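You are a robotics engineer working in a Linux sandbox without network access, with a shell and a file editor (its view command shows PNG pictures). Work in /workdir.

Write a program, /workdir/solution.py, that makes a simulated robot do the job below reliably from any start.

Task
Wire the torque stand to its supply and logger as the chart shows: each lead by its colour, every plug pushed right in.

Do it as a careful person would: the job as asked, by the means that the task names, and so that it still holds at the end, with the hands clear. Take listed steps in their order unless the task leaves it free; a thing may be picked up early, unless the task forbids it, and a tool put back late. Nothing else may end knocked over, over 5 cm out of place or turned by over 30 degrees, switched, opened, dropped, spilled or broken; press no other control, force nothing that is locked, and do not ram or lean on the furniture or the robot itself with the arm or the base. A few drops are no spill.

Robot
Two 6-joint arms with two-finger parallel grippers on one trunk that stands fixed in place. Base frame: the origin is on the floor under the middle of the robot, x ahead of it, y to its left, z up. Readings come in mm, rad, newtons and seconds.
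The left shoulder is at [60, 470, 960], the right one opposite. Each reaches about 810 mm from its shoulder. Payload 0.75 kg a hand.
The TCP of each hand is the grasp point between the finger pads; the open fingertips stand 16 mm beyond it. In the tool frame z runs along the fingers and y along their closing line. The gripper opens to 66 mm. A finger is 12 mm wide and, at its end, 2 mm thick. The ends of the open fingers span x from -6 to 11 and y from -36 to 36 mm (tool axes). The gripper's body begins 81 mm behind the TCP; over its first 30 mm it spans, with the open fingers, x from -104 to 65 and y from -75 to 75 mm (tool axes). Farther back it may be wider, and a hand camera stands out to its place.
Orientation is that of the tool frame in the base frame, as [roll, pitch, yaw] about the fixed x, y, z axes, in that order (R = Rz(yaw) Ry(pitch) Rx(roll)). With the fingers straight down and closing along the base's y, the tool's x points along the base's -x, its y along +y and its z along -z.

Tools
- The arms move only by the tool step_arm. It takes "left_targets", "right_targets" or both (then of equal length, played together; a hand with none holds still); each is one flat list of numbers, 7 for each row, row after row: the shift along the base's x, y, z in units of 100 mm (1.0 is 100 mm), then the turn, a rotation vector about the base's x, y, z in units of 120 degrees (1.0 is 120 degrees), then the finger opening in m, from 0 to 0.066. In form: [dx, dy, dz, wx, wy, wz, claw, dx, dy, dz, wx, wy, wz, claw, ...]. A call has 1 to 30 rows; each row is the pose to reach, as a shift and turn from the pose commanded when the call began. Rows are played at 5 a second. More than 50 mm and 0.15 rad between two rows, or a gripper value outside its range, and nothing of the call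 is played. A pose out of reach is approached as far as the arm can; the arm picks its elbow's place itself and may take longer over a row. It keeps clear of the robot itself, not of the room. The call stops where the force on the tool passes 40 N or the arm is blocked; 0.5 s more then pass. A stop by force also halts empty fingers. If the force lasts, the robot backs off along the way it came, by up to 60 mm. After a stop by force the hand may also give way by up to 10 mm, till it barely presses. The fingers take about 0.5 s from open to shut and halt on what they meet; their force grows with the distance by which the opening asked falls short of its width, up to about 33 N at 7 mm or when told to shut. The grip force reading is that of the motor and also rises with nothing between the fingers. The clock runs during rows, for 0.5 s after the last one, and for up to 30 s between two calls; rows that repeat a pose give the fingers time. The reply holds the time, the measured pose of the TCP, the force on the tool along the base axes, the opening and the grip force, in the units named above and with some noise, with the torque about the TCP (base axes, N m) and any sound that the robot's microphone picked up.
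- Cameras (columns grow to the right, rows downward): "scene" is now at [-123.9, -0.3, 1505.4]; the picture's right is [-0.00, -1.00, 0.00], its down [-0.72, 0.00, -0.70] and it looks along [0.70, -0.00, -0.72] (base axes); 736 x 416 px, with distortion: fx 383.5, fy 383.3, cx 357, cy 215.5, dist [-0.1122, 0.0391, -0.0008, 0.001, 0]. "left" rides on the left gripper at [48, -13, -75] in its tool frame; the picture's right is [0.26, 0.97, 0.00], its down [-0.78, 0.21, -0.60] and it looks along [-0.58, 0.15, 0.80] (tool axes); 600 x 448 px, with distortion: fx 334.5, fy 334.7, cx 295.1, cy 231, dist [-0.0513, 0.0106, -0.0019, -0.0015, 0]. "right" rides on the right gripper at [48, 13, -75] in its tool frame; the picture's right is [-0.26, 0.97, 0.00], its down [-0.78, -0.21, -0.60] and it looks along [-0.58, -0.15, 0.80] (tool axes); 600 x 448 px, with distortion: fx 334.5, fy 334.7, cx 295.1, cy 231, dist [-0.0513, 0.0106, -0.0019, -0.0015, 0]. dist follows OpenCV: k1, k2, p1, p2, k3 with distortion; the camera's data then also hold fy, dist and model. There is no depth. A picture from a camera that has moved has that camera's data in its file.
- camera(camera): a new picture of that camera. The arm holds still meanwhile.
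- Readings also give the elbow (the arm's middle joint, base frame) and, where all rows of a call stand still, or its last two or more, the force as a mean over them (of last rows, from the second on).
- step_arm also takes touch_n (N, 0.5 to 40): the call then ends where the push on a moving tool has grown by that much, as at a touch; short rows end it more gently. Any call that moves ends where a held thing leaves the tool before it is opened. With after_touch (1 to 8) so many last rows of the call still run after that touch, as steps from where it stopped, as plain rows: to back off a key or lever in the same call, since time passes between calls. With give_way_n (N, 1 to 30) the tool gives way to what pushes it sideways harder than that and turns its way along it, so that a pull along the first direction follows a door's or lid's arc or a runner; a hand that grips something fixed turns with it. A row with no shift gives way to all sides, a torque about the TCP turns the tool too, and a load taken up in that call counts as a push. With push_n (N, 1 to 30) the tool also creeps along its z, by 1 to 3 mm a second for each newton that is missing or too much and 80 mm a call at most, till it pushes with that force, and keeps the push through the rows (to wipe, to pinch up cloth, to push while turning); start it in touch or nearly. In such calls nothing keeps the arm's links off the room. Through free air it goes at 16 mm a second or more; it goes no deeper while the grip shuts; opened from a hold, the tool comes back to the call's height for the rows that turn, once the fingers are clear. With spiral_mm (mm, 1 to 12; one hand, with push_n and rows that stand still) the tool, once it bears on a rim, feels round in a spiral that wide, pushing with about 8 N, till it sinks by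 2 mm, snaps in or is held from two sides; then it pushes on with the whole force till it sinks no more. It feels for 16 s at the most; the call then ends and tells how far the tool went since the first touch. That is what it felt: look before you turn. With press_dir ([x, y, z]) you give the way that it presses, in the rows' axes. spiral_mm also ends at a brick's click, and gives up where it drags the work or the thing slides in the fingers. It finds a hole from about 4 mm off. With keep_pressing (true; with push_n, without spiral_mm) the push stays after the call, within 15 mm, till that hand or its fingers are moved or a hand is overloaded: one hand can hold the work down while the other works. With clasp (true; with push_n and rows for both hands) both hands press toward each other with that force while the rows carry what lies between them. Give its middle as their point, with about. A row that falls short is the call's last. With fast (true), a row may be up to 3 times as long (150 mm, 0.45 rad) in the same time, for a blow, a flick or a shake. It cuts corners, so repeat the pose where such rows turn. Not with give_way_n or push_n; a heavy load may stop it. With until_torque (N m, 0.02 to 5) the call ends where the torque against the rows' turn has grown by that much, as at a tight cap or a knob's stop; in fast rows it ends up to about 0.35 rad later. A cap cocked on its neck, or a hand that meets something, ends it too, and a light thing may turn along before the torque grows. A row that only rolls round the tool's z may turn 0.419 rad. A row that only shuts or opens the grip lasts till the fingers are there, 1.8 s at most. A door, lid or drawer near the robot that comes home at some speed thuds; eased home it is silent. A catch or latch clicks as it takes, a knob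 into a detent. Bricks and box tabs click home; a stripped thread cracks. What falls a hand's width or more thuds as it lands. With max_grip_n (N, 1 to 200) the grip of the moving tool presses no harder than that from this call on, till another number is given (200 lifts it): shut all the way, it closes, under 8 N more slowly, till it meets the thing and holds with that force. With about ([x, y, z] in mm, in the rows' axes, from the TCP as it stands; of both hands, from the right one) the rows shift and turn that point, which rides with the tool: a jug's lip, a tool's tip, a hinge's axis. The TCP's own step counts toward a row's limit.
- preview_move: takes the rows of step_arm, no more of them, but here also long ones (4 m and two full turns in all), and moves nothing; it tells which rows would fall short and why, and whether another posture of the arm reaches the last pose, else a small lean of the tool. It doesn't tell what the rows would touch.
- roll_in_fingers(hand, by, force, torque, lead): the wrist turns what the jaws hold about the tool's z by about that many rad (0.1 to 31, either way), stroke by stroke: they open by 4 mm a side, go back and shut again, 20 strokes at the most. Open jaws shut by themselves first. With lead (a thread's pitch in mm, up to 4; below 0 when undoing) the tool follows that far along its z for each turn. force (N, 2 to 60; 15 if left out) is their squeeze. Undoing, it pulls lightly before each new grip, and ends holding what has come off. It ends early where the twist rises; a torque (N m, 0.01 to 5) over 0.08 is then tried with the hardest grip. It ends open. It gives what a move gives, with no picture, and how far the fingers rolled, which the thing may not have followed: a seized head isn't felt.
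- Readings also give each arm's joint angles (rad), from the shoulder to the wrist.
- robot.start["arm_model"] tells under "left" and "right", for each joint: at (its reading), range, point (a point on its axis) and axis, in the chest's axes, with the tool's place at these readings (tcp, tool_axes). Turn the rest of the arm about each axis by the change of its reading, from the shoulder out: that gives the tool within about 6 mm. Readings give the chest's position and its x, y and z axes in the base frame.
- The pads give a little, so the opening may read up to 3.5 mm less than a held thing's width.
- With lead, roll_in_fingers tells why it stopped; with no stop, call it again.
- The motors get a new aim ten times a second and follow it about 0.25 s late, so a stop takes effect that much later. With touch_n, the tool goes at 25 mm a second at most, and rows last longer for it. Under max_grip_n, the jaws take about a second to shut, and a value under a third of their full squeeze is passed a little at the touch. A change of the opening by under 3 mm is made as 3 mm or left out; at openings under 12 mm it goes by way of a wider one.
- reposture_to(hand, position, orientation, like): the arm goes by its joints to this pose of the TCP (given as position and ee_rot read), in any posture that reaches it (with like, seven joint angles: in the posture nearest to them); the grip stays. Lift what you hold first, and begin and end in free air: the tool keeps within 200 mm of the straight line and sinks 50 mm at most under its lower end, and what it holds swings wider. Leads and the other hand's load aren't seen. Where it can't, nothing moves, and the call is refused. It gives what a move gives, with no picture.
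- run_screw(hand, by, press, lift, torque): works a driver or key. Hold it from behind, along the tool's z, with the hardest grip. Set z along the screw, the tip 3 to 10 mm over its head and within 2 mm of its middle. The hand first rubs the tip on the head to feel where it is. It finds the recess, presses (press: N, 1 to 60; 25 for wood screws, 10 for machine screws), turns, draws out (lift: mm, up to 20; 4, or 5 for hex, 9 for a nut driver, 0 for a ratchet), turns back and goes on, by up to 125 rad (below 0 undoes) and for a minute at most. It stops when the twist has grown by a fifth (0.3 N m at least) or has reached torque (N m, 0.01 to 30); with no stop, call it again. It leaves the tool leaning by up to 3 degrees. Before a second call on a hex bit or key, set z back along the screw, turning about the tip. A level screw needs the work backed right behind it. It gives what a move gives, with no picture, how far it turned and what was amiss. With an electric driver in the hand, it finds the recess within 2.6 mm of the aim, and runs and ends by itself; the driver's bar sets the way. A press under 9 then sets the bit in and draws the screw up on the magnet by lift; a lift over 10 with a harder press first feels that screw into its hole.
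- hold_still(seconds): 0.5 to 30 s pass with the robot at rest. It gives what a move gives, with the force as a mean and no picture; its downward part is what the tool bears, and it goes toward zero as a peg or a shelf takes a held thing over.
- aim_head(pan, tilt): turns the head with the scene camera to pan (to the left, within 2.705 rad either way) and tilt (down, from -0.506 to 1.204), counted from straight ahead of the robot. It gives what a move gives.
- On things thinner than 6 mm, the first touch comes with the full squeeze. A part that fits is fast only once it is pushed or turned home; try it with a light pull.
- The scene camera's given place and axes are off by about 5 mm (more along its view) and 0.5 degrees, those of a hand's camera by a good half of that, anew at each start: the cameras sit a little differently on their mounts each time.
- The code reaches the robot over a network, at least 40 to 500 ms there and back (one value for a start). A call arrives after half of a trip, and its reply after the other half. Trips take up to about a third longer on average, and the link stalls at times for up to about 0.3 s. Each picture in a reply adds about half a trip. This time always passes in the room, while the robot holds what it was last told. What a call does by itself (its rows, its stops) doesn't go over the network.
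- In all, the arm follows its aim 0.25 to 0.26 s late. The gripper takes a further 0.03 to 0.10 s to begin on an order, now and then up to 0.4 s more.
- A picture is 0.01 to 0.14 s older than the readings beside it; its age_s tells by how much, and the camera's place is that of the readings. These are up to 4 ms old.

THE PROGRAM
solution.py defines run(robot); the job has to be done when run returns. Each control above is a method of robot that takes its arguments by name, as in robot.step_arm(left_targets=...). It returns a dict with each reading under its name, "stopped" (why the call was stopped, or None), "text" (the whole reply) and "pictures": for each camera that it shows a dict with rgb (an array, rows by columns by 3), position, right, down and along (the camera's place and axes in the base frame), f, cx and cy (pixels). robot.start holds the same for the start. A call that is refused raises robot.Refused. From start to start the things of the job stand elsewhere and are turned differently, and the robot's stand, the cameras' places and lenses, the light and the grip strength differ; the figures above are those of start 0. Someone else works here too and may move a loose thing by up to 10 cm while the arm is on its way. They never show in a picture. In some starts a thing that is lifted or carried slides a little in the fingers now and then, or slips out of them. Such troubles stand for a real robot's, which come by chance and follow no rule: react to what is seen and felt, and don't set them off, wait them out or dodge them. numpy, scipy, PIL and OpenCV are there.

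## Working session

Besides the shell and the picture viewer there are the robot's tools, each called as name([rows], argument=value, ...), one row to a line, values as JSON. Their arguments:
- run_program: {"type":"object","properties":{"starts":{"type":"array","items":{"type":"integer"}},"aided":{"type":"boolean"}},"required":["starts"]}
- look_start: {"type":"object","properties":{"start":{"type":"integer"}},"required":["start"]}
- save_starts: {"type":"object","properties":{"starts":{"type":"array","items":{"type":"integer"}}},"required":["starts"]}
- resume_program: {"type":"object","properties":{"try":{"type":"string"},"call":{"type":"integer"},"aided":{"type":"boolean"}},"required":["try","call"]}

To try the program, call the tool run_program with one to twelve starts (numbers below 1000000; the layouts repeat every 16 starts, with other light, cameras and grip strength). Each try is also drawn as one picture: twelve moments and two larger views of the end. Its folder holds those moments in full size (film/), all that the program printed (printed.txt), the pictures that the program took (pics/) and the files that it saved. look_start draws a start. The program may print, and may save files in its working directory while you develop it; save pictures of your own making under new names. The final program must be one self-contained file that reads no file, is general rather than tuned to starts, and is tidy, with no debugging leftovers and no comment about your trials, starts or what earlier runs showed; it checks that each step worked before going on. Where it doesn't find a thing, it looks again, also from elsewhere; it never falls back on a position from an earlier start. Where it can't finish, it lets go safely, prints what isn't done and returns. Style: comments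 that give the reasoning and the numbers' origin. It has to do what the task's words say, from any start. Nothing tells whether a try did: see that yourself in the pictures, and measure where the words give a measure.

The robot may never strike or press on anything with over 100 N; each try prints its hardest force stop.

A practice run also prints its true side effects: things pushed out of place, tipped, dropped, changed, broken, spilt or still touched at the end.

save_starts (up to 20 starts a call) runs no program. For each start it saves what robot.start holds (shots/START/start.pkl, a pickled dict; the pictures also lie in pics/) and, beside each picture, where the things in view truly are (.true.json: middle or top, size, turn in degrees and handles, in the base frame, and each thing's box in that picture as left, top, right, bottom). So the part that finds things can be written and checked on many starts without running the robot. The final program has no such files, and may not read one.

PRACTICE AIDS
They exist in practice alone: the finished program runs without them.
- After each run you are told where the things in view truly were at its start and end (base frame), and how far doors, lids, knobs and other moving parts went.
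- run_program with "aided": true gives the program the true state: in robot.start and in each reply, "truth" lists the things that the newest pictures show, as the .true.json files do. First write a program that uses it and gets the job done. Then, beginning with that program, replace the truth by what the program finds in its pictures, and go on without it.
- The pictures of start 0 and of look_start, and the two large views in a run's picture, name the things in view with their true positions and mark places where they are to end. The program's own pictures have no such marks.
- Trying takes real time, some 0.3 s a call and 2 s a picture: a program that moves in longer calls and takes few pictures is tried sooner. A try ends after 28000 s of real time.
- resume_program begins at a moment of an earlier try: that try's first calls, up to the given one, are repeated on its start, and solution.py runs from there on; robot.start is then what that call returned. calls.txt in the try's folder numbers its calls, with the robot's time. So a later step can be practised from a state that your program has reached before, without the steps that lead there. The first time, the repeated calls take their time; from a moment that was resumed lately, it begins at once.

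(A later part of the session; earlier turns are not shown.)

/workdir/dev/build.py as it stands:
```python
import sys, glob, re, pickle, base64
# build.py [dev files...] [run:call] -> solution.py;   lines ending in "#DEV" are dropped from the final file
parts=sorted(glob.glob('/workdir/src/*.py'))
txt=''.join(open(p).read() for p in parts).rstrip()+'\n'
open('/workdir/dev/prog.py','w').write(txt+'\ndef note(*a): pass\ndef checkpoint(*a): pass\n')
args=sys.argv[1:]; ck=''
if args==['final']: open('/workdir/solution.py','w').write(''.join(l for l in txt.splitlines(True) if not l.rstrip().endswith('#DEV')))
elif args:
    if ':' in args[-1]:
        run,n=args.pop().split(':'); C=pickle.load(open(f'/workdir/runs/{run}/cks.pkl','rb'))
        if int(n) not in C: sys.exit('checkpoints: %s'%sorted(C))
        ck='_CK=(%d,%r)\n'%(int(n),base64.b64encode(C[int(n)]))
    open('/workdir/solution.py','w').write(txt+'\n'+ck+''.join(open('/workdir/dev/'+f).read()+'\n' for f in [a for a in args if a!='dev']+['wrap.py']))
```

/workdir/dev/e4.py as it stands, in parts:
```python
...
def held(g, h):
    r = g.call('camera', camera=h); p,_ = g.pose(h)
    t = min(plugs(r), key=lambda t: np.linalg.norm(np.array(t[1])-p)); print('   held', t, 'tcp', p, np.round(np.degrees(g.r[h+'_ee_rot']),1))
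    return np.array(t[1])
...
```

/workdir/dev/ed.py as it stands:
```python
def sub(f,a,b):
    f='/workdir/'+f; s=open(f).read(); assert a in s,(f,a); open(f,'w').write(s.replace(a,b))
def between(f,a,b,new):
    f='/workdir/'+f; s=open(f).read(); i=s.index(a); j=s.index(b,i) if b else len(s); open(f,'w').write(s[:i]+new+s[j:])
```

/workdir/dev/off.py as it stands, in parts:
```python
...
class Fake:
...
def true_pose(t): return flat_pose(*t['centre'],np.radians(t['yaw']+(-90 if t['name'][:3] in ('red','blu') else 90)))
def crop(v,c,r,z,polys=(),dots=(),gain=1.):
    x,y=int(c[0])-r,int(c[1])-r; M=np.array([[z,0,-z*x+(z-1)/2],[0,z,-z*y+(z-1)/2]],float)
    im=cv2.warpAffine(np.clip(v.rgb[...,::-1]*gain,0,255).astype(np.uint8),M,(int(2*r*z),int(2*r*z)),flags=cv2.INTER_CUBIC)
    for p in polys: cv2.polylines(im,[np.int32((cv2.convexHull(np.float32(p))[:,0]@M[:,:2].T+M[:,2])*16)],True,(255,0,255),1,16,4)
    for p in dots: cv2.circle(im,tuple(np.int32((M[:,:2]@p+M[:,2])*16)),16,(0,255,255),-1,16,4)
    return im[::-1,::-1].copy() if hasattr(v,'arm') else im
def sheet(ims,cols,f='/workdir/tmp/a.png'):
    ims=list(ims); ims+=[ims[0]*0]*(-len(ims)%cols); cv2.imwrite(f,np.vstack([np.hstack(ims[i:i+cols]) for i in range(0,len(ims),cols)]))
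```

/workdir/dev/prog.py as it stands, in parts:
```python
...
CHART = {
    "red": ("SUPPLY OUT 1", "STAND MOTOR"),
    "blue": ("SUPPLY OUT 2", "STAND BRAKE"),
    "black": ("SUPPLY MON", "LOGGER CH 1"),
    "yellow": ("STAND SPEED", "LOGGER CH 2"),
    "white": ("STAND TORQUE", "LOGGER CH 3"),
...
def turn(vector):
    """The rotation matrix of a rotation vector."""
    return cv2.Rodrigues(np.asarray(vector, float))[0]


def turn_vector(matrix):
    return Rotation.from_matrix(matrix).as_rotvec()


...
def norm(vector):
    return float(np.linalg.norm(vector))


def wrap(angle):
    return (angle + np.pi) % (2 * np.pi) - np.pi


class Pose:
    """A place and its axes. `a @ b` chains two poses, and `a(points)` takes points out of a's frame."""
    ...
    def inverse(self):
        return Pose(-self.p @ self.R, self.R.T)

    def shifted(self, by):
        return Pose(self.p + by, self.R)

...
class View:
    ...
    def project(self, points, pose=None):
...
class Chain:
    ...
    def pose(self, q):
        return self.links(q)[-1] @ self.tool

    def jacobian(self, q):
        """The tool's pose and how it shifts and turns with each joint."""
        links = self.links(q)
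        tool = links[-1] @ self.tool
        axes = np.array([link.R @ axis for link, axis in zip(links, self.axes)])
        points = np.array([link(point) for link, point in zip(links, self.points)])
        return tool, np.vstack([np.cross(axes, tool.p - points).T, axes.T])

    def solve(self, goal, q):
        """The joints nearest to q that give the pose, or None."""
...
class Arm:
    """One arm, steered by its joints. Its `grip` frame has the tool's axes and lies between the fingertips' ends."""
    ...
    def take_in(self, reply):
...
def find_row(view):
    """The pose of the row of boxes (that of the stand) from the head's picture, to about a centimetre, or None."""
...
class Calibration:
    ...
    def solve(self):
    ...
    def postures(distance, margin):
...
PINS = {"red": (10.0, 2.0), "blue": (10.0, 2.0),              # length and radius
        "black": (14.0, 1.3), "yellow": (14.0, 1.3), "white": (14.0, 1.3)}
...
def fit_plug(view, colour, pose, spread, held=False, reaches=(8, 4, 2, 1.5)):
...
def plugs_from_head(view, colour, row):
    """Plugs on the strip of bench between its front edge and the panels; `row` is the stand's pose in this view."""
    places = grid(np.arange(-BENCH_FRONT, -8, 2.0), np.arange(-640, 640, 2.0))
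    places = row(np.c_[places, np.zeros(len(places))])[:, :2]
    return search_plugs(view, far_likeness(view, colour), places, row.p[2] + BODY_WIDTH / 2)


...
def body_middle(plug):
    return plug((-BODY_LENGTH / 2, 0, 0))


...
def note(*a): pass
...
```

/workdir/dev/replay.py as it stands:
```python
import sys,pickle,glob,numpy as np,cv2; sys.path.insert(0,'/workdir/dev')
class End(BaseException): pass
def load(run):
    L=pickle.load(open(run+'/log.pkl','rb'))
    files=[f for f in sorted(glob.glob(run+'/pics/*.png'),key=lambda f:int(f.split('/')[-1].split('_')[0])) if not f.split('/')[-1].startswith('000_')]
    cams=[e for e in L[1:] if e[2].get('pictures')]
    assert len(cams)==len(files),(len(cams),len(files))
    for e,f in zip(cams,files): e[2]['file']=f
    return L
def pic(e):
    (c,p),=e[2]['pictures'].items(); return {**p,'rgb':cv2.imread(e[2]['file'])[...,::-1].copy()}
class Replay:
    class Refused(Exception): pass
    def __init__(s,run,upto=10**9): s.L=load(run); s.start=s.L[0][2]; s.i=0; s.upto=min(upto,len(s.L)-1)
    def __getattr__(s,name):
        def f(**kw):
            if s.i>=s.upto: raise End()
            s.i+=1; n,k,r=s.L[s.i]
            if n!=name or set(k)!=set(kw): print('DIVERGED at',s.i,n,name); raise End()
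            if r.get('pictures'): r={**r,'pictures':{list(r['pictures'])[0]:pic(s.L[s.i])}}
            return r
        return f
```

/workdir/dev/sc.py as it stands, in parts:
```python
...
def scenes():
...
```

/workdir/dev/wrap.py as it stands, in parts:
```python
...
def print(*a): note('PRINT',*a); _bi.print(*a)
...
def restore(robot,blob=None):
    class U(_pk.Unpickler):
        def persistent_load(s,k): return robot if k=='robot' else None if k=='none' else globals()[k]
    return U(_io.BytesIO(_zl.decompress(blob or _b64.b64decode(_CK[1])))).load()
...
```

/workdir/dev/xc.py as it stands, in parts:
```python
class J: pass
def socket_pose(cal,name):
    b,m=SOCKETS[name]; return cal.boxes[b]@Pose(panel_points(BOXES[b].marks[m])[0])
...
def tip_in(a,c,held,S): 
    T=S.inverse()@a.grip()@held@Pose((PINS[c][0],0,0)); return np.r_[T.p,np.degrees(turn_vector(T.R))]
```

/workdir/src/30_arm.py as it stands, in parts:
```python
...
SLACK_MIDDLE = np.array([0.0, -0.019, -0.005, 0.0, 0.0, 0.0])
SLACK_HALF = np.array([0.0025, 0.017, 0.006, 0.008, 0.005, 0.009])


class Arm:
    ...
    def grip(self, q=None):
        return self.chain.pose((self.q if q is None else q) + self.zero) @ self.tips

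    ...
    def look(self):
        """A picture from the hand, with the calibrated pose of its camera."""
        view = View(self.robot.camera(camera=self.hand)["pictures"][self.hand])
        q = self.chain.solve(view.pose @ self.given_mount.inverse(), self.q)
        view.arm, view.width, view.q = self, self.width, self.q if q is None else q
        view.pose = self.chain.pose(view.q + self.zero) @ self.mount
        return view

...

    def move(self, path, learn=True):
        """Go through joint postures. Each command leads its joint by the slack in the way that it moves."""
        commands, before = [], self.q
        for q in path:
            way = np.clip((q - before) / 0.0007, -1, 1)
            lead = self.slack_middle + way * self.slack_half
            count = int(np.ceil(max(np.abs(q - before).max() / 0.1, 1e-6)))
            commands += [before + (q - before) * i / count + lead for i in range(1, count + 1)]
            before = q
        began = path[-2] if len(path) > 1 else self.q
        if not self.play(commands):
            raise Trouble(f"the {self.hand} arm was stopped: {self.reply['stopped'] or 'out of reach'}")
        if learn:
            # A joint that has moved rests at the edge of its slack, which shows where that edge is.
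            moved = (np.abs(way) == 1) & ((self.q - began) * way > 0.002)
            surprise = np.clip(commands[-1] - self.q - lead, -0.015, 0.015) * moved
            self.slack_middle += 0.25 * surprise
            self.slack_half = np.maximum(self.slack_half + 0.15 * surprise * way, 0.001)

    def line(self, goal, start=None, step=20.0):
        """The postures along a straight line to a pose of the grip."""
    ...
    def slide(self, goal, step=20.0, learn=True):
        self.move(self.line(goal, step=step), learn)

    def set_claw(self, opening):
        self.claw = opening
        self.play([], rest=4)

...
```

```bash
cd /workdir; cut -c1-220 $(ls -d runs/* | tail -1)/out.txt
```

```text
[84] 7 [-7.46  0.09 -0.83 -0.01  0.19  0.11] [-4.3   1.33  1.11] [-0.06, -0.1, -0.02]
[85] 5 [-5.67 -0.48 -0.24 -0.02  0.2   0.21] [-4.37  1.24  0.82] [-0.05, -0.12, -0.05]
[86] 3.50 [-3.3   0.03  0.57  0.12 -0.1   0.05] [-4.39  1.54  1.73] [-0.05, -0.09, 0.01]
[87] 2 [-2.69 -0.26 -0.12  0.12 -0.1   0.05] [-4.22  1.48  1.15] [-0.07, -0.09, -0.04]
[88]   inhand [-0.16 -0.12  0.06] [-0.08 -0.51 -0.65] 0.85 hole [-1.02  3.07]
[89] 1 [-0.8  -0.63  0.08  0.11 -0.1   0.16] [-4.6   0.99  1.01] [0.0, -0.09, -0.07]
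[90] 0 [ 0.38 -1.05 -0.46  0.11  0.02  0.15] [-4.42  1.21  1.15] [-0.02, -0.07, -0.05]
[91] -1 [ 0.89 -0.55 -0.57 -0.26  0.15  0.05] [-2.04  0.52 -2.05] [-0.03, 0.02, 0.01]
[92] -2 [1.75 0.27 0.02 0.21 0.07 0.01] [-5.38  1.37  1.61] [0.01, -0.02, 0.0]
[93] -3 [ 1.95  0.19 -0.49  0.11  0.13  0.14] [-6.37  1.32  2.22] [-0.01, -0.03, -0.03]
[94] -4 [ 2.71 -0.22 -1.25 -0.05  0.32  0.3 ] [-8.96  1.96  3.02] [-0.04, -0.08, -0.03]
[95]   inhand [-0.18 -0.18  0.12] [-0.09 -0.7  -0.79] 0.85 hole [ 8.05 55.07]
[96] -5 [ 2.73 -0.17 -1.26 -0.04  0.61  0.34] [-11.17   2.81   2.05] [0.0, 0.02, 0.01]
[97] -6 [ 2.93 -0.12 -1.36  0.12  0.59  0.12] [-15.17   2.1    6.15] [-0.1, -0.07, 0.04]
[98] -7 [ 2.95 -0.12 -1.45  0.23  0.82  0.15] [-18.12   1.93   8.9 ] [-0.11, -0.17, -0.03]
[99] -8 [ 3.02 -0.05 -1.59  0.23  0.93  0.15] [-20.83   2.87  10.44] [0.05, 0.11, 0.05]
[100]   inhand [-0.19 -0.16  0.13] [-0.06 -0.59 -0.68] 0.84 hole [ 8.26 55.8 ]
[101] -9 [ 3.12  0.15 -1.69  0.23  0.93  0.15] [-22.31   2.42  12.04] [0.02, -0.05, 0.01]
[102] -10 [ 3.02  0.15 -1.69  0.23  0.93  0.15] [-23.03   2.82  11.29] [-0.06, -0.08, -0.01]
[103] -11 [ 3.09  0.12 -1.73  0.23  1.05  0.14] [-24.66   2.94  11.71] [0.01, -0.11, -0.01]
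[104] -12 [ 3.65 -0.01 -4.93  0.37  1.62  0.17] [-25.42   3.58  10.52] [-0.03, -0.09, 0.02]
[105] -13 [ 3.75 -0.   -5.13  0.37  1.62  0.17] [-23.99   3.19   9.44] [-0.04, -0.14, -0.01]
[106] -14 [ 3.9   0.21 -6.59  0.43  1.79  0.19] [-23.84   3.     8.4 ] [-0.06, -0.1, 0.02]
[107] -15 [ 3.91  0.19 -6.7   0.55  2.07  0.21] [-25.04   3.63   6.79] [-0.01, -0.07, 0.0]
[108] -16 [ 6.83  0.21 -8.68  0.54  2.07  0.21] [-22.4    2.93   4.83] [0.02, 0.06, 0.0]
[109] -17 [ 6.73  0.31 -8.58  0.54  2.07  0.21] [-16.93  -0.33  -2.68] [-0.09, 0.05, -0.01]
[110] -18 [ 6.68  0.33 -8.43  0.65  2.18  0.25] [-17.92   0.32  -5.97] [-0.07, 0.13, -0.05]
[111]   inhand [-2.17  0.34  3.85] [  0.12 -13.67   0.9 ] 0.73 hole [0.34 4.21]
[111] time: 247.1
left_position: [507.3, 364.9, 787.0]
left_ee_rot: [3.096, 0.351, 3.051]
left_ft_force: [-18.2, 0.9, -7.7]
left_mean force: [-17.92, 0.32, -5.97]
left_ft_torque: [-0.07, 0.13, -0.05]
left_width: 11.8
left_grasp_force: 32.5
left_joint angles: [0.278, 0.485, 0.0, 1.923, -0.274, 0.41, 0.428]
left_elbow: [245.2, 417.1, 1198.1]
right_position: [244.0, -478.5, 1083.0]
right_ee_rot: [3.137, 0.012, -3.135]
right_ft_force: [3.0, 1.1, 0.0]
right_mean force: [2.61, 0.4, 0.49]
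right_ft_torque: [-0.04, -0.12, -0.05]
right_width: 66.0
right_grasp_force: 0.1
right_joint angles: [-0.054, -0.583, 0.0, 2.021, 0.007, 1.691, -0.061]
right_elbow: [-55.1, -464.0, 1243.0]
left joints allow a turn about the tool's z of: [3.491, -2.618]
chest position: [-0.1, 0.0, 960.0]
chest axes: [[1.0, 0.0, 0.0002], [0.0, 1.0, -0.0001], [-0.0002, 0.0001, 1.0]]
head pan, tilt: [0.0, 0.848]
[112] unload [ 5.23  0.86 -6.7  -0.08  0.87 -0.08] [ 5.26 -3.02 -5.39]
[113] open [ 6.17  2.33 -4.8   0.11  0.57 -0.1 ] [ 3.85 -1.37 -3.28]
[118] real 45.22 cpu 1.05
```

```bash
cd /workdir; cat > dev/t14.py <<'EOF'
import sys,glob,cv2,numpy as np
# t14.py run hand [x0 y0 w h zoom cols first last]
run,hand=sys.argv[1:3]; x,y,w,h,z,cols=[float(v) for v in sys.argv[3:9]]; x,y,w,h,cols=map(int,(x,y,w,h,cols))
fs=sorted(glob.glob(f'/workdir/runs/{run}/pics/*_{hand}.png'),key=lambda f:int(f.split('/')[-1].split('_')[0]))
if len(sys.argv)>9: fs=fs[int(sys.argv[9]):int(sys.argv[10]) or None]
ims=[]
for f in fs:
    im=cv2.imread(f); im=im[::-1,::-1] if hand!='scene' else im
    im=cv2.resize(im[y:y+h,x:x+w],None,fx=z,fy=z,interpolation=cv2.INTER_CUBIC if z>1 else cv2.INTER_AREA); cv2.putText(im,f.split('/')[-1][:-4],(3,12),0,.45,(0,255,255),1); ims.append(im)
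ims+=[ims[0]*0]*(-len(ims)%cols); cv2.imwrite('/workdir/tmp/a.png',np.vstack([np.hstack(ims[i:i+cols]) for i in range(0,len(ims),cols)]))
EOF
python3 dev/t14.py 017_start0 left 240 170 140 180 2.4 4 -7 0
```

```text
(no output)
```

View /workdir/tmp/a.png

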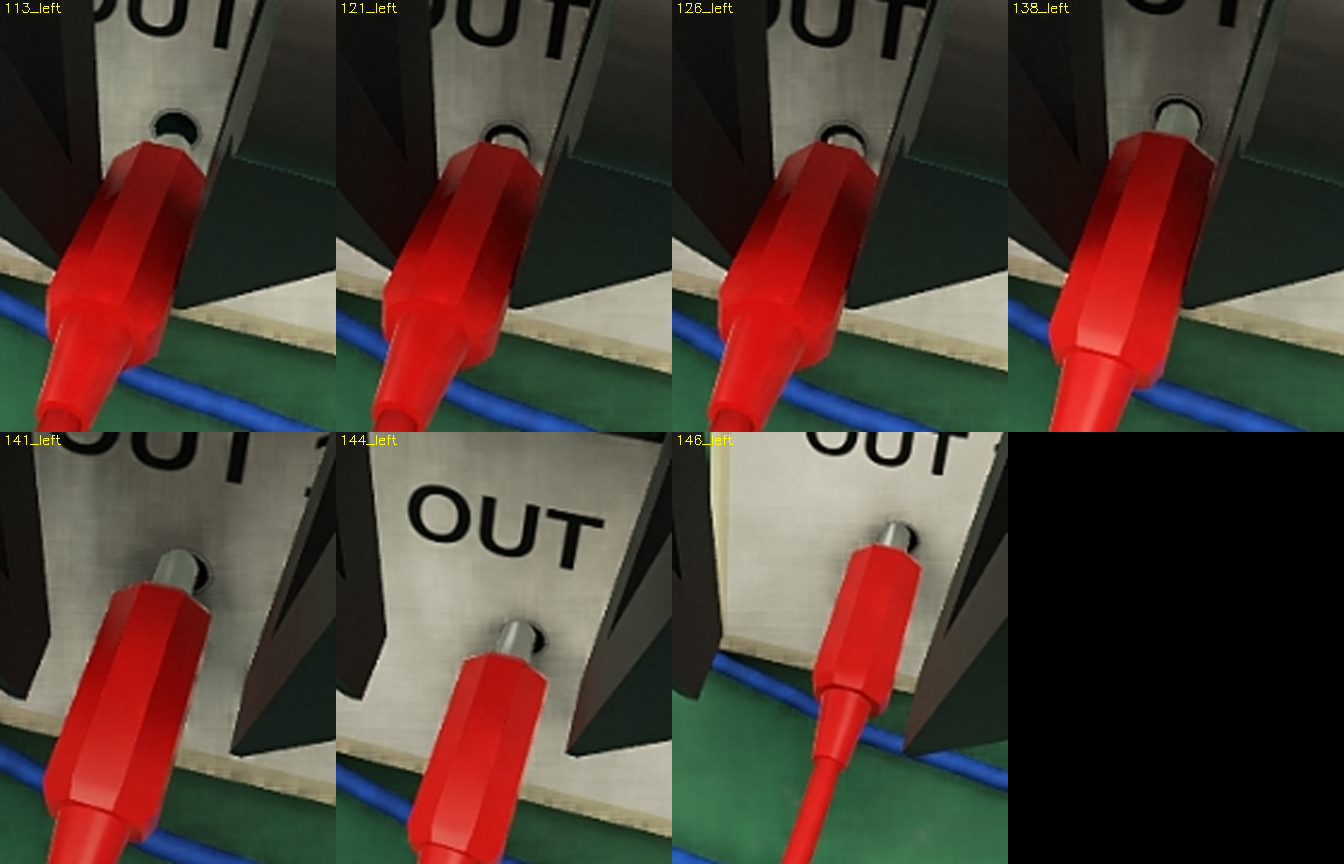

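```bash
cd /workdir; cat > dev/t15.py <<'EOF'
from off import *
from scipy.spatial.transform import Rotation
def series(runs):
    "command, q, torque for each step_arm of the left arm"
    L=[]; 
    for k,r in enumerate(runs):
        l=pickle.load(open(r+'/log.pkl','rb')); L+=l if k==0 else l[1:]
    a=Arm(Fake(L[0][2]),'left'); out={}
    for i,(n,kw,r) in enumerate(L):
        if n=='reposture_to' and kw['hand']=='left': a.command=Pose(kw['position'],Rotation.from_euler('xyz',kw['orientation']).as_matrix())
        if n=='step_arm' and 'left_targets' in kw:
            row=np.array(kw['left_targets'][-7:]); a.command=Pose(a.command.p+row[:3]*100,turn(row[3:6]*np.radians(120))@a.command.R); a.take_in(r)
            c=a.chain.solve(a.command,a.q); J=a.chain.jacobian(a.q)[1]; tau=-J.T@np.r_[a.force/1000,np.array(r['left_ft_torque'])]
            out[i]=(c,a.q,tau)
    return out
if __name__=='__main__':
  S=series(['runs/016_start0','runs/017_start0'])
  for i in S:
    if i>66: c,q,tau=S[i]; print(i,((c-q)*1000).round(1),tau.round(2))
EOF
python3 dev/t15.py
```

```text
67 [  2.8  -1.1 -13.9  -5.6   1.   10.5] [-0.11  0.02 -1.17  0.11 -0.59  0.01]
68 [ 4.4 -1.8 -9.1  6.8 -3.6 -1.8] [-0.1   0.07 -1.27  0.17 -0.63  0.03]
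69 [ 2.9 -2.  -3.3 -2.7  2.9  7. ] [-0.01  0.91  0.89 -0.04  0.18  0.06]
70 [  3.4  -1.5 -13.6 -19.1   3.6  20.7] [ 0.35  0.79 -0.46  0.1  -0.26 -0.01]
71 [  4.    2.1 -14.9 -17.1   1.8  16.9] [ 0.35  1.06 -0.83  0.14 -0.44 -0.01]
72 [  5.1   4.9 -15.1 -12.3  -0.5  12.8] [ 0.86  2.03 -1.97  0.32 -0.82 -0.04]
73 [  6.7   7.9 -15.9  -8.   -2.6   9.8] [ 0.78  3.16 -3.06  0.4  -1.34 -0.09]
74 [  8.7   6.3 -11.5  -6.4  -3.1   8.4] [ 0.59  3.15 -1.96  0.28 -1.21 -0.04]
75 [ 8.4  5.4 -9.3 -4.5 -3.8  8.9] [ 0.51  2.75 -1.28  0.23 -0.95  0.01]
76 [ -3.2 -38.6  -8.   -2.    1.7   3.9] [-0.07 -1.44 -1.03  0.09 -0.09 -0.03]
78 [ -2.4  -2.4 -14.6   1.2   2.5   2.6] [-0.07  0.13 -1.19  0.03 -0.57  0.09]
80 [ -1.   -2.6 -17.    2.    8.1  -2.7] [-0.2  -0.1  -1.3  -0.09 -0.49 -0.01]
82 [ -1.1  -1.6 -17.5  -0.5   6.9   0.6] [-0.03 -0.17 -1.48  0.01 -0.59  0.08]
84 [ -2.   -3.6 -15.   -2.8   4.5   1.3] [ 0.1  -0.14 -1.46 -0.06 -0.62 -0.  ]
85 [ -4.   -2.8 -14.5  -2.    1.2  -3.6] [ 0.03 -0.26 -1.53 -0.04 -0.63  0.03]
86 [ -3.3  -1.6 -15.    7.3   0.5  -8.3] [ 0.22  0.11 -1.35 -0.06 -0.64 -0.03]
87 [ -4.7  -1.6 -18.4  11.3   6.2 -13.7] [ 0.16 -0.12 -1.43 -0.04 -0.62  0.01]
89 [ -5.4  -3.  -15.5  11.3   3.2 -15.9] [-0.12 -0.23 -1.57 -0.02 -0.67  0.06]
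90 [ -6.1  -5.6 -12.4  13.6   0.6 -13.7] [ 0.01 -0.17 -1.5  -0.03 -0.67  0.04]
91 [ -1.  -32.  -12.  -10.3   1.3  12.4] [ 0.02 -1.29 -1.43 -0.09 -0.52 -0.02]
92 [  0.1  -4.4 -15.5   5.7   0.2  -2.8] [ 0.04 -0.17 -1.83 -0.07 -0.87  0.  ]
93 [ -3.5  -2.2 -18.1   9.7  -0.6  -7.8] [-0.12 -0.04 -2.03 -0.08 -0.96  0.02]
94 [ -3.6  -4.3 -16.3   2.1  -1.5  -4.4] [-0.11 -0.06 -2.85 -0.13 -1.34  0.01]
96 [ -3.6  -9.  -16.1  -6.3  -8.3   0.9] [ 0.07 -1.   -4.19 -0.19 -1.96 -0.01]
97 [ -4.5  -1.7 -19.4  -4.9  -7.   -0.3] [-0.63  0.37 -4.46 -0.38 -2.15 -0.07]
98 [ -5.8  -0.9 -19.6  -4.3 -12.3  -1.8] [-1.09  1.25 -4.76 -0.4  -2.33 -0.01]
99 [ -6.    0.4 -21.9  -4.4 -13.2  -0.5] [-0.87  1.16 -5.83 -0.42 -3.11 -0.03]
101 [ -6.1   2.3 -25.9  -4.3 -11.1  -2.2] [-1.26  1.84 -5.78 -0.44 -3.04 -0.  ]
102 [ -6.8   4.6 -30.4  -1.4  -9.1  -5. ] [-1.18  1.41 -6.26 -0.48 -3.18 -0.01]
103 [ -7.2   6.1 -32.6   1.9 -10.3  -3.8] [-1.3   1.34 -6.79 -0.47 -3.45  0.01]
104 [ -7.7  -3.2 -26.   -5.7 -17.6  -0.3] [-1.07  0.57 -7.53 -0.53 -3.76 -0.03]
105 [ -8.3  -1.8 -29.8  -6.1 -15.5  -2.8] [-1.12  0.38 -7.16 -0.5  -3.5  -0.01]
106 [ -8.6  -4.2 -31.   -4.5 -15.1  -4.8] [-1.15 -0.13 -7.42 -0.56 -3.56 -0.04]
107 [ -9.7  -6.8 -30.4  -5.2 -21.8  -4.9] [-1.02 -1.13 -8.43 -0.55 -3.98 -0.  ]
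108 [ -8.3 -12.5 -22.9  -5.4 -20.2  -3.5] [-1.04 -1.72 -7.96 -0.53 -3.73  0.01]
109 [ -8.8 -37.8 -27.6  -3.8 -18.3  -5.6] [-1.94 -4.06 -7.39 -0.73 -2.9  -0.02]
110 [-10.3 -35.8 -29.8   2.1 -21.  -10.2] [-1.79 -5.84 -8.81 -0.75 -3.39  0.03]
112 [  2.9 -46.9   1.8 -22.5  -0.   27.3] [-0.82 -1.58  0.86 -0.05  0.68  0.04]
113 [  4.9 -42.7   0.7 -12.4   0.6  21.7] [-0.22 -0.84  0.76 -0.05  0.54 -0.02]
115 [  4.7 -39.3  -2.   -4.9   4.7   5.4] [ 0.05 -0.65  1.02  0.05  0.71 -0.01]
117 [  2.9 -32.   -5.9   4.9  -3.5   0.8] [ 0.06 -0.53  1.07  0.05  0.52 -0.01]
```

```bash
cd /workdir/dev; cat > /tmp/e.py <<'EOF'
from ed import *
sub('src/30_arm.py','''SLACK_HALF = np.array([0.0025, 0.017, 0.006, 0.008, 0.005, 0.009])
''','''SLACK_HALF = np.array([0.0025, 0.017, 0.006, 0.008, 0.005, 0.009])
STIFFNESS = np.array([200, 300, 300, 100, 170, 100]) * 1000.0       # N mm per rad beyond the slack, from pushes on a panel
''')
sub('src/30_arm.py','''    def move(self, path, learn=True):
        """Go through joint postures. Each command leads its joint by the slack in the way that it moves."""
        commands, before = [], self.q
''','''    def move(self, path, learn=True, since=None):
        """Go through joint postures. Each command leads its joint by the slack in the way that it moves."""
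        commands, before = [], self.q if since is None else since
''')
sub('src/30_arm.py','''        began = path[-2] if len(path) > 1 else self.q
''','''        began, self.aim = path[-2] if len(path) > 1 else self.q, path[-1]
''')
sub('src/30_arm.py','''    def set_claw(self''','''    def press(self, goal, point, force):
        """Hold the grip at a pose while a point that rides with it pushes on something with a force.

        The joints are springs of unlike strength, so a command that simply lies beyond the thing also
        pushes it down. Each joint is therefore wound up by just the torque that this force needs.
        """
        q = self.line(goal)[-1]
        tool, J = self.chain.jacobian(q + self.zero)
        torques = J.T @ np.r_[force, np.cross(point - tool.p, force)]
        self.move([q + torques / STIFFNESS], learn=False, since=self.aim)

    def set_claw(self''')
EOF
PYTHONPATH=$PYTHONPATH:. python3 /tmp/e.py; cd ..; cat > dev/x4.py <<'EOF'
def run(robot):
    job=restore(robot); a=job.arms[0]; cal=job.cal; held=job.held; c='red'; S=socket_pose(cal,'SUPPLY OUT 1')
    goal=lambda gap:S@Pose((-gap-PINS[c][0],0,0))@held.inverse()
    def refit():
        v=a.look(); f=fit_plug(v,c,a.grip(v.q)@held,[2,1,1.5,.03,.1,.03],held=True); d=held.inverse()@a.grip(v.q).inverse()@f.pose
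        note('  inhand',d.p,np.degrees(turn_vector(d.R)),f.share)
    for gap in (7,4,1.5,-2):
        a.slide(goal(gap),learn=gap>0); note(gap,tip_in(a,c,held,S),a.force)
    side=np.zeros(3)
    for F in (5,9,13,17,21,25,28,30,30,30,30):
        x=tip_in(a,c,held,S)[0]
        a.press(goal(-x),S.p,S.R@(X*F+side)); note(F,tip_in(a,c,held,S),a.force,side)
        side+=0.5*(a.force@S.R)*[0,1,1]
    refit()
    x=tip_in(a,c,held,S)[0]; a.press(goal(-x),S.p,S.R@(X*0)); note('unload',tip_in(a,c,held,S),a.force)
    a.set_claw(0.027); note('open',tip_in(a,c,held,S),a.force); a.look()
    a.slide(a.grip()@Pose((0,0,-25))); a.look(); a.slide(a.grip().shifted(-30*X)); a.look()
EOF
python3 dev/build.py xc.py x4.py 016_start0:83
```

```text
(no output)
```

resume_program(try="016_start0", call=83)

```text
start 0: the program ran to its end; ended at 242 s after 23 calls; force stops 0; side effects: none; picture: runs/018_start0/film.png
truly, at the start (base frame, mm): red lead middle [357.0, 430.0, 743.0]; red plug middle [374.0, 298.0, 746.0], turned 16.0 degrees; red plug middle [411.0, 309.0, 746.0], turned 16.0 degrees; blue lead middle [491.0, 354.0, 743.0]; blue plug middle [439.0, 232.0, 746.0], turned -26.0 degrees; blue plug middle [473.0, 216.0, 746.0], turned -26.0 degrees; black lead middle [395.0, -9.0, 742.0]; black plug middle [432.0, 109.0, 746.0], turned 32.0 degrees; black plug middle [465.0, 128.0, 746.0], turned 32.0 degrees; yellow lead middle [447.0, -124.0, 743.0]; yellow plug middle [421.0, 3.0, 746.0], turned 3.0 degrees; yellow plug middle [459.0, 5.0, 746.0], turned 3.0 degrees; white lead middle [416.0, -304.0, 743.0]; white plug middle [365.0, -180.0, 746.0], turned 14.0 degrees; white plug middle [402.0, -171.0, 746.0], turned 14.0 degrees
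truly, at the end (base frame, mm): red lead middle [385.0, 415.0, 751.0]; red plug middle [509.0, 370.0, 782.0], turned 90.0 degrees; red plug middle [415.0, 305.0, 746.0], turned 1.0 degrees; blue lead middle [491.0, 354.0, 743.0]; blue plug middle [439.0, 232.0, 746.0], turned -26.0 degrees; blue plug middle [473.0, 216.0, 746.0], turned -26.0 degrees; black lead middle [395.0, -9.0, 742.0]; black plug middle [432.0, 109.0, 746.0], turned 32.0 degrees; black plug middle [465.0, 128.0, 746.0], turned 32.0 degrees; yellow lead middle [447.0, -124.0, 743.0]; yellow plug middle [421.0, 3.0, 746.0], turned 3.0 degrees; yellow plug middle [459.0, 5.0, 746.0], turned 3.0 degrees; white lead middle [416.0, -304.0, 743.0]; white plug middle [365.0, -180.0, 746.0], turned 14.0 degrees; white plug middle [402.0, -171.0, 746.0], turned 14.0 degrees
```

```bash
cd /workdir; cut -c1-220 $(ls -d runs/* | tail -1)/out.txt;  python3 dev/t14.py 018_start0 left 240 170 140 180 2.4 4 -4 0
```

```text
[84] 7 [-7.56 -0.11 -0.74 -0.01  0.19  0.11] [-4.43  1.44  0.88]
[85] 4 [-4.66 -0.22 -0.33 -0.03  0.2   0.15] [-4.41  0.88  0.97]
[86] 1.50 [-1.72 -0.71  0.23  0.12  0.02  0.04] [-4.21  1.42  1.36]
[87] -2 [ 1.18 -0.16 -0.75  0.11  0.02  0.15] [-4.92  1.42  1.27]
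[88] 5 [ 2.61 -0.47  0.39  0.1  -0.09  0.15] [-3.93 -0.24 -3.65] [0. 0. 0.]
[89] 9 [ 3.7   0.28 -0.21  0.1  -0.09  0.26] [-10.71   2.45   1.3 ] [ 0.   -0.1  -1.82]
[90] 13 [4.06 0.44 0.25 0.2  0.01 0.18] [-11.66  -0.15  -9.49] [ 0.    1.16 -1.17]
[91] 17 [ 5.21  0.37 -0.42 -0.07  0.02 -0.04] [-16.3    0.76   4.2 ] [ 0.    1.13 -5.92]
[92] 21 [ 5.6   0.36 -0.    0.19 -0.1   0.18] [-17.26  -0.29  -7.82] [ 0.    1.58 -3.82]
[93] 25 [ 8.77  0.49 -0.31  0.07 -0.27  0.02] [-21.21   0.11   2.72] [ 0.    1.5  -7.73]
[94] TEXT heard: snap
[94] 28 [10.88  0.32 -0.43  0.07  0.02  0.29] [-33.68   1.21   7.02] [ 0.    1.64 -6.37]
[95] 30 [10.73  0.27 -0.09  0.07  0.2   0.28] [-31.29   0.9   -4.21] [ 0.    2.38 -2.86]
[96] 30 [11.04  0.45 -0.46  0.07  0.09  0.63] [-30.39  -3.13   7.19] [ 0.    2.95 -4.96]
[97] 30 [11.03  0.22 -0.3   0.07  0.2   0.4 ] [-35.91   1.59   1.94] [ 0.    1.51 -1.37]
[98] 30 [10.9   0.31 -0.33  0.07  0.31  0.22] [-35.65   0.22  -0.02] [ 0.    2.45 -0.4 ]
[99]   inhand [-0.38 -0.11  0.11] [ 0.17 -0.51 -0.47] 0.72
[100] unload [10.65 -0.04 -0.27  0.07  0.14  0.23] [ 2.01 -0.22  9.4 ]
[101] open [ 8.94  0.3  -1.42  0.2   0.53  0.15] [0.56 0.02 1.69]
[106] real 29.00 cpu 0.45
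```

View /workdir/tmp/a.png

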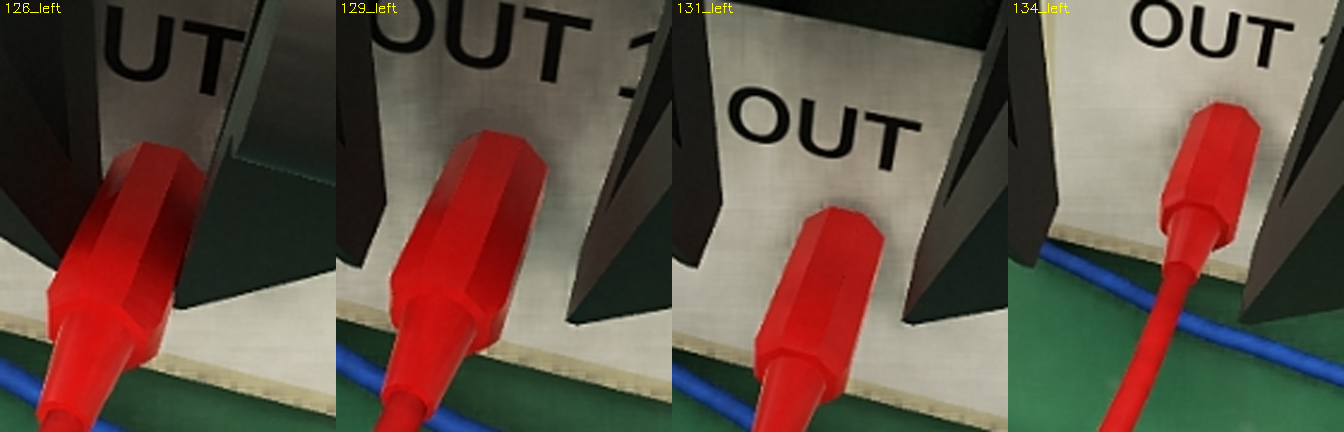

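```bash
cd /workdir; cat > dev/t16.py <<'EOF'
from t15 import *
S=series(['runs/016_start0','runs/018_start0'])
for i in S:
    if i>85 and i<102: c,q,tau=S[i]; print(i,((c-q)*1000).round(1),tau.round(2),(c*1000).round(1)[1:3])
L=pickle.load(open('runs/018_start0/log.pkl','rb')); print(list(L[11][2]),L[11][2].get('heard')); print(list(L[0][2]))
EOF
python3 dev/t16.py
```

```text
86 [ -5.2  -2.2 -14.5   5.5   1.3  -9.3] [ 0.17  0.01 -1.33 -0.08 -0.58 -0.03] [ 436.1 1975.5]
87 [ -4.6  -3.1 -17.3   9.4   5.  -14.7] [ 0.07 -0.16 -1.65 -0.06 -0.72  0.01] [ 443.6 1961.6]
88 [ -6.4 -35.7 -16.1   2.6  -7.   -6.4] [-0.54 -2.54 -2.78 -0.17 -1.08  0.06] [ 411. 1958.]
89 [ -7.   -7.6 -21.9   6.1  -8.  -13.8] [-0.04 -1.25 -4.17 -0.23 -1.87 -0.02] [ 442.6 1948.5]
90 [-12.4 -36.4 -28.8   2.8 -15.  -11.9] [-1.39 -6.35 -7.33 -0.56 -2.55  0.06] [ 413.8 1938.4]
91 [-10.6  -5.8 -27.9 -15.3 -12.7   9.6] [-1.38 -1.   -5.65 -0.4  -2.68  0.05] [ 447.8 1936.1]
92 [-17.7 -37.1 -38.5   4.6 -18.2 -16.1] [-2.04 -6.54 -9.11 -0.77 -3.35  0.05] [ 416.6 1924.1]
93 [-16.  -10.9 -32.3  -4.7 -18.   -3.1] [-2.18 -2.47 -7.93 -0.67 -3.5   0.03] [ 449.4 1920.7]
94 [-19.4 -14.1 -36.9  -7.  -26.   -7.1] [ -3.09  -2.32 -11.54  -0.97  -5.13   0.06] [ 452.3 1902.4]
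95 [-23.4 -43.6 -49.3 -10.6 -31.4  -6.6] [ -2.94  -7.29 -13.83  -1.13  -5.65   0.03] [ 422.2 1887.9]
96 [-25.7 -14.  -34.6  -2.9 -28.  -18.5] [ -4.55  -1.99 -10.18  -1.26  -4.62  -0.02] [ 453.4 1902.5]
97 [-17.2 -47.1 -50.2  -7.9 -35.1 -11.1] [ -3.08  -5.19 -13.99  -1.18  -6.03   0.  ] [ 420.1 1885.5]
98 [-22.9 -48.4 -48.3 -17.3 -35.2   1.9] [ -3.61  -6.   -14.28  -1.33  -6.01  -0.06] [ 418.7 1886.8]
100 [ 1.1 -3.4 -1.6  2.6 -0.  -6.2] [ 0.2   4.66  3.37  0.17  0.9  -0.05] [ 462.7 1936.7]
101 [ 1.  -3.8 -3.1 -0.8 -4.9 -1.4] [0.03 0.96 0.77 0.08 0.29 0.03] [ 462.7 1936.6]
['stopped', 'text', 'time', 'left_position', 'left_ee_rot', 'left_ft_force', 'left_mean force', 'left_ft_torque', 'left_width', 'left_grasp_force', 'left_joint angles', 'left_elbow', 'right_position', 'right_ee_rot', 'right_ft_force', 'right_mean force', 'right_ft_torque', 'right_width', 'right_grasp_force', 'right_joint angles', 'right_elbow', "left joints allow a turn about the tool's z of", 'chest position', 'chest axes', 'head pan, tilt', 'heard', 'pictures'] snap
['stopped', 'text', 'time', 'left_position', 'left_ee_rot', 'left_ft_force', 'left_ft_torque', 'left_width', 'left_grasp_force', 'left_joint angles', 'left_elbow', 'right_position', 'right_ee_rot', 'right_ft_force', 'right_ft_torque', 'right_width', 'right_grasp_force', 'right_joint angles', 'right_elbow', 'chest position', 'chest axes', 'head pan, tilt', 'taken', 'pictures', 'arm_model']
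```

```bash
cd /workdir; cat > dev/t17.py <<'EOF'
from sc import *
ims=[]
for s,v,T in scenes():
    row=find_row(v)
    for c in CHART:
        S=plugs_from_head(v,c,row); P=[true_pose(t)@Pose((19.75-PINS[c][0]/2,0,0)) for t in T if t['name'].startswith(c)]
        ok=[min(norm(body_middle(k.pose)[:2]-body_middle(p)[:2])+30*abs(wrap(k.pose.yaw-p.yaw)) for p in P)<26 for k in S]
        if not all(ok[:2]) or len(S)<2:
            print(s,c,[(round(k.score,2),o) for k,o in zip(S,ok)])
            m=np.mean([v.project(body_middle(k.pose)) for k in S[:3]],0)
            im=crop(v,m,45,4,gain=1.3); x,y=int(m[0])-45,int(m[1])-45
            for n,k in enumerate(S[:3]):
                a,b=[tuple(np.int32((v.project(k.pose(p))-[x,y])*4+1.5)) for p in ((-13,0,0),(14,0,0))]; cv2.arrowedLine(im,a,b,(255,0,255),1); cv2.putText(im,str(n),a,0,.4,(0,255,255))
            ims.append(im)
sheet(ims[:8],4)
EOF
python3 dev/t17.py
```

```text
0 black [(0.9, False), (0.81, True), (0.81, False), (0.73, False), (0.73, False)]
2 black [(0.64, False), (0.58, False), (0.57, False), (0.56, False), (0.56, False)]
4 black [(0.72, False), (0.68, False), (0.68, False), (0.66, False), (0.62, False)]
6 black [(0.98, True), (0.86, False), (0.77, False), (0.75, True), (0.69, False)]
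8 black [(0.93, False), (0.86, False), (0.76, True), (0.73, False), (0.73, True)]
11 black [(0.8, True), (0.7, False), (0.64, False), (0.64, False), (0.63, False)]
```

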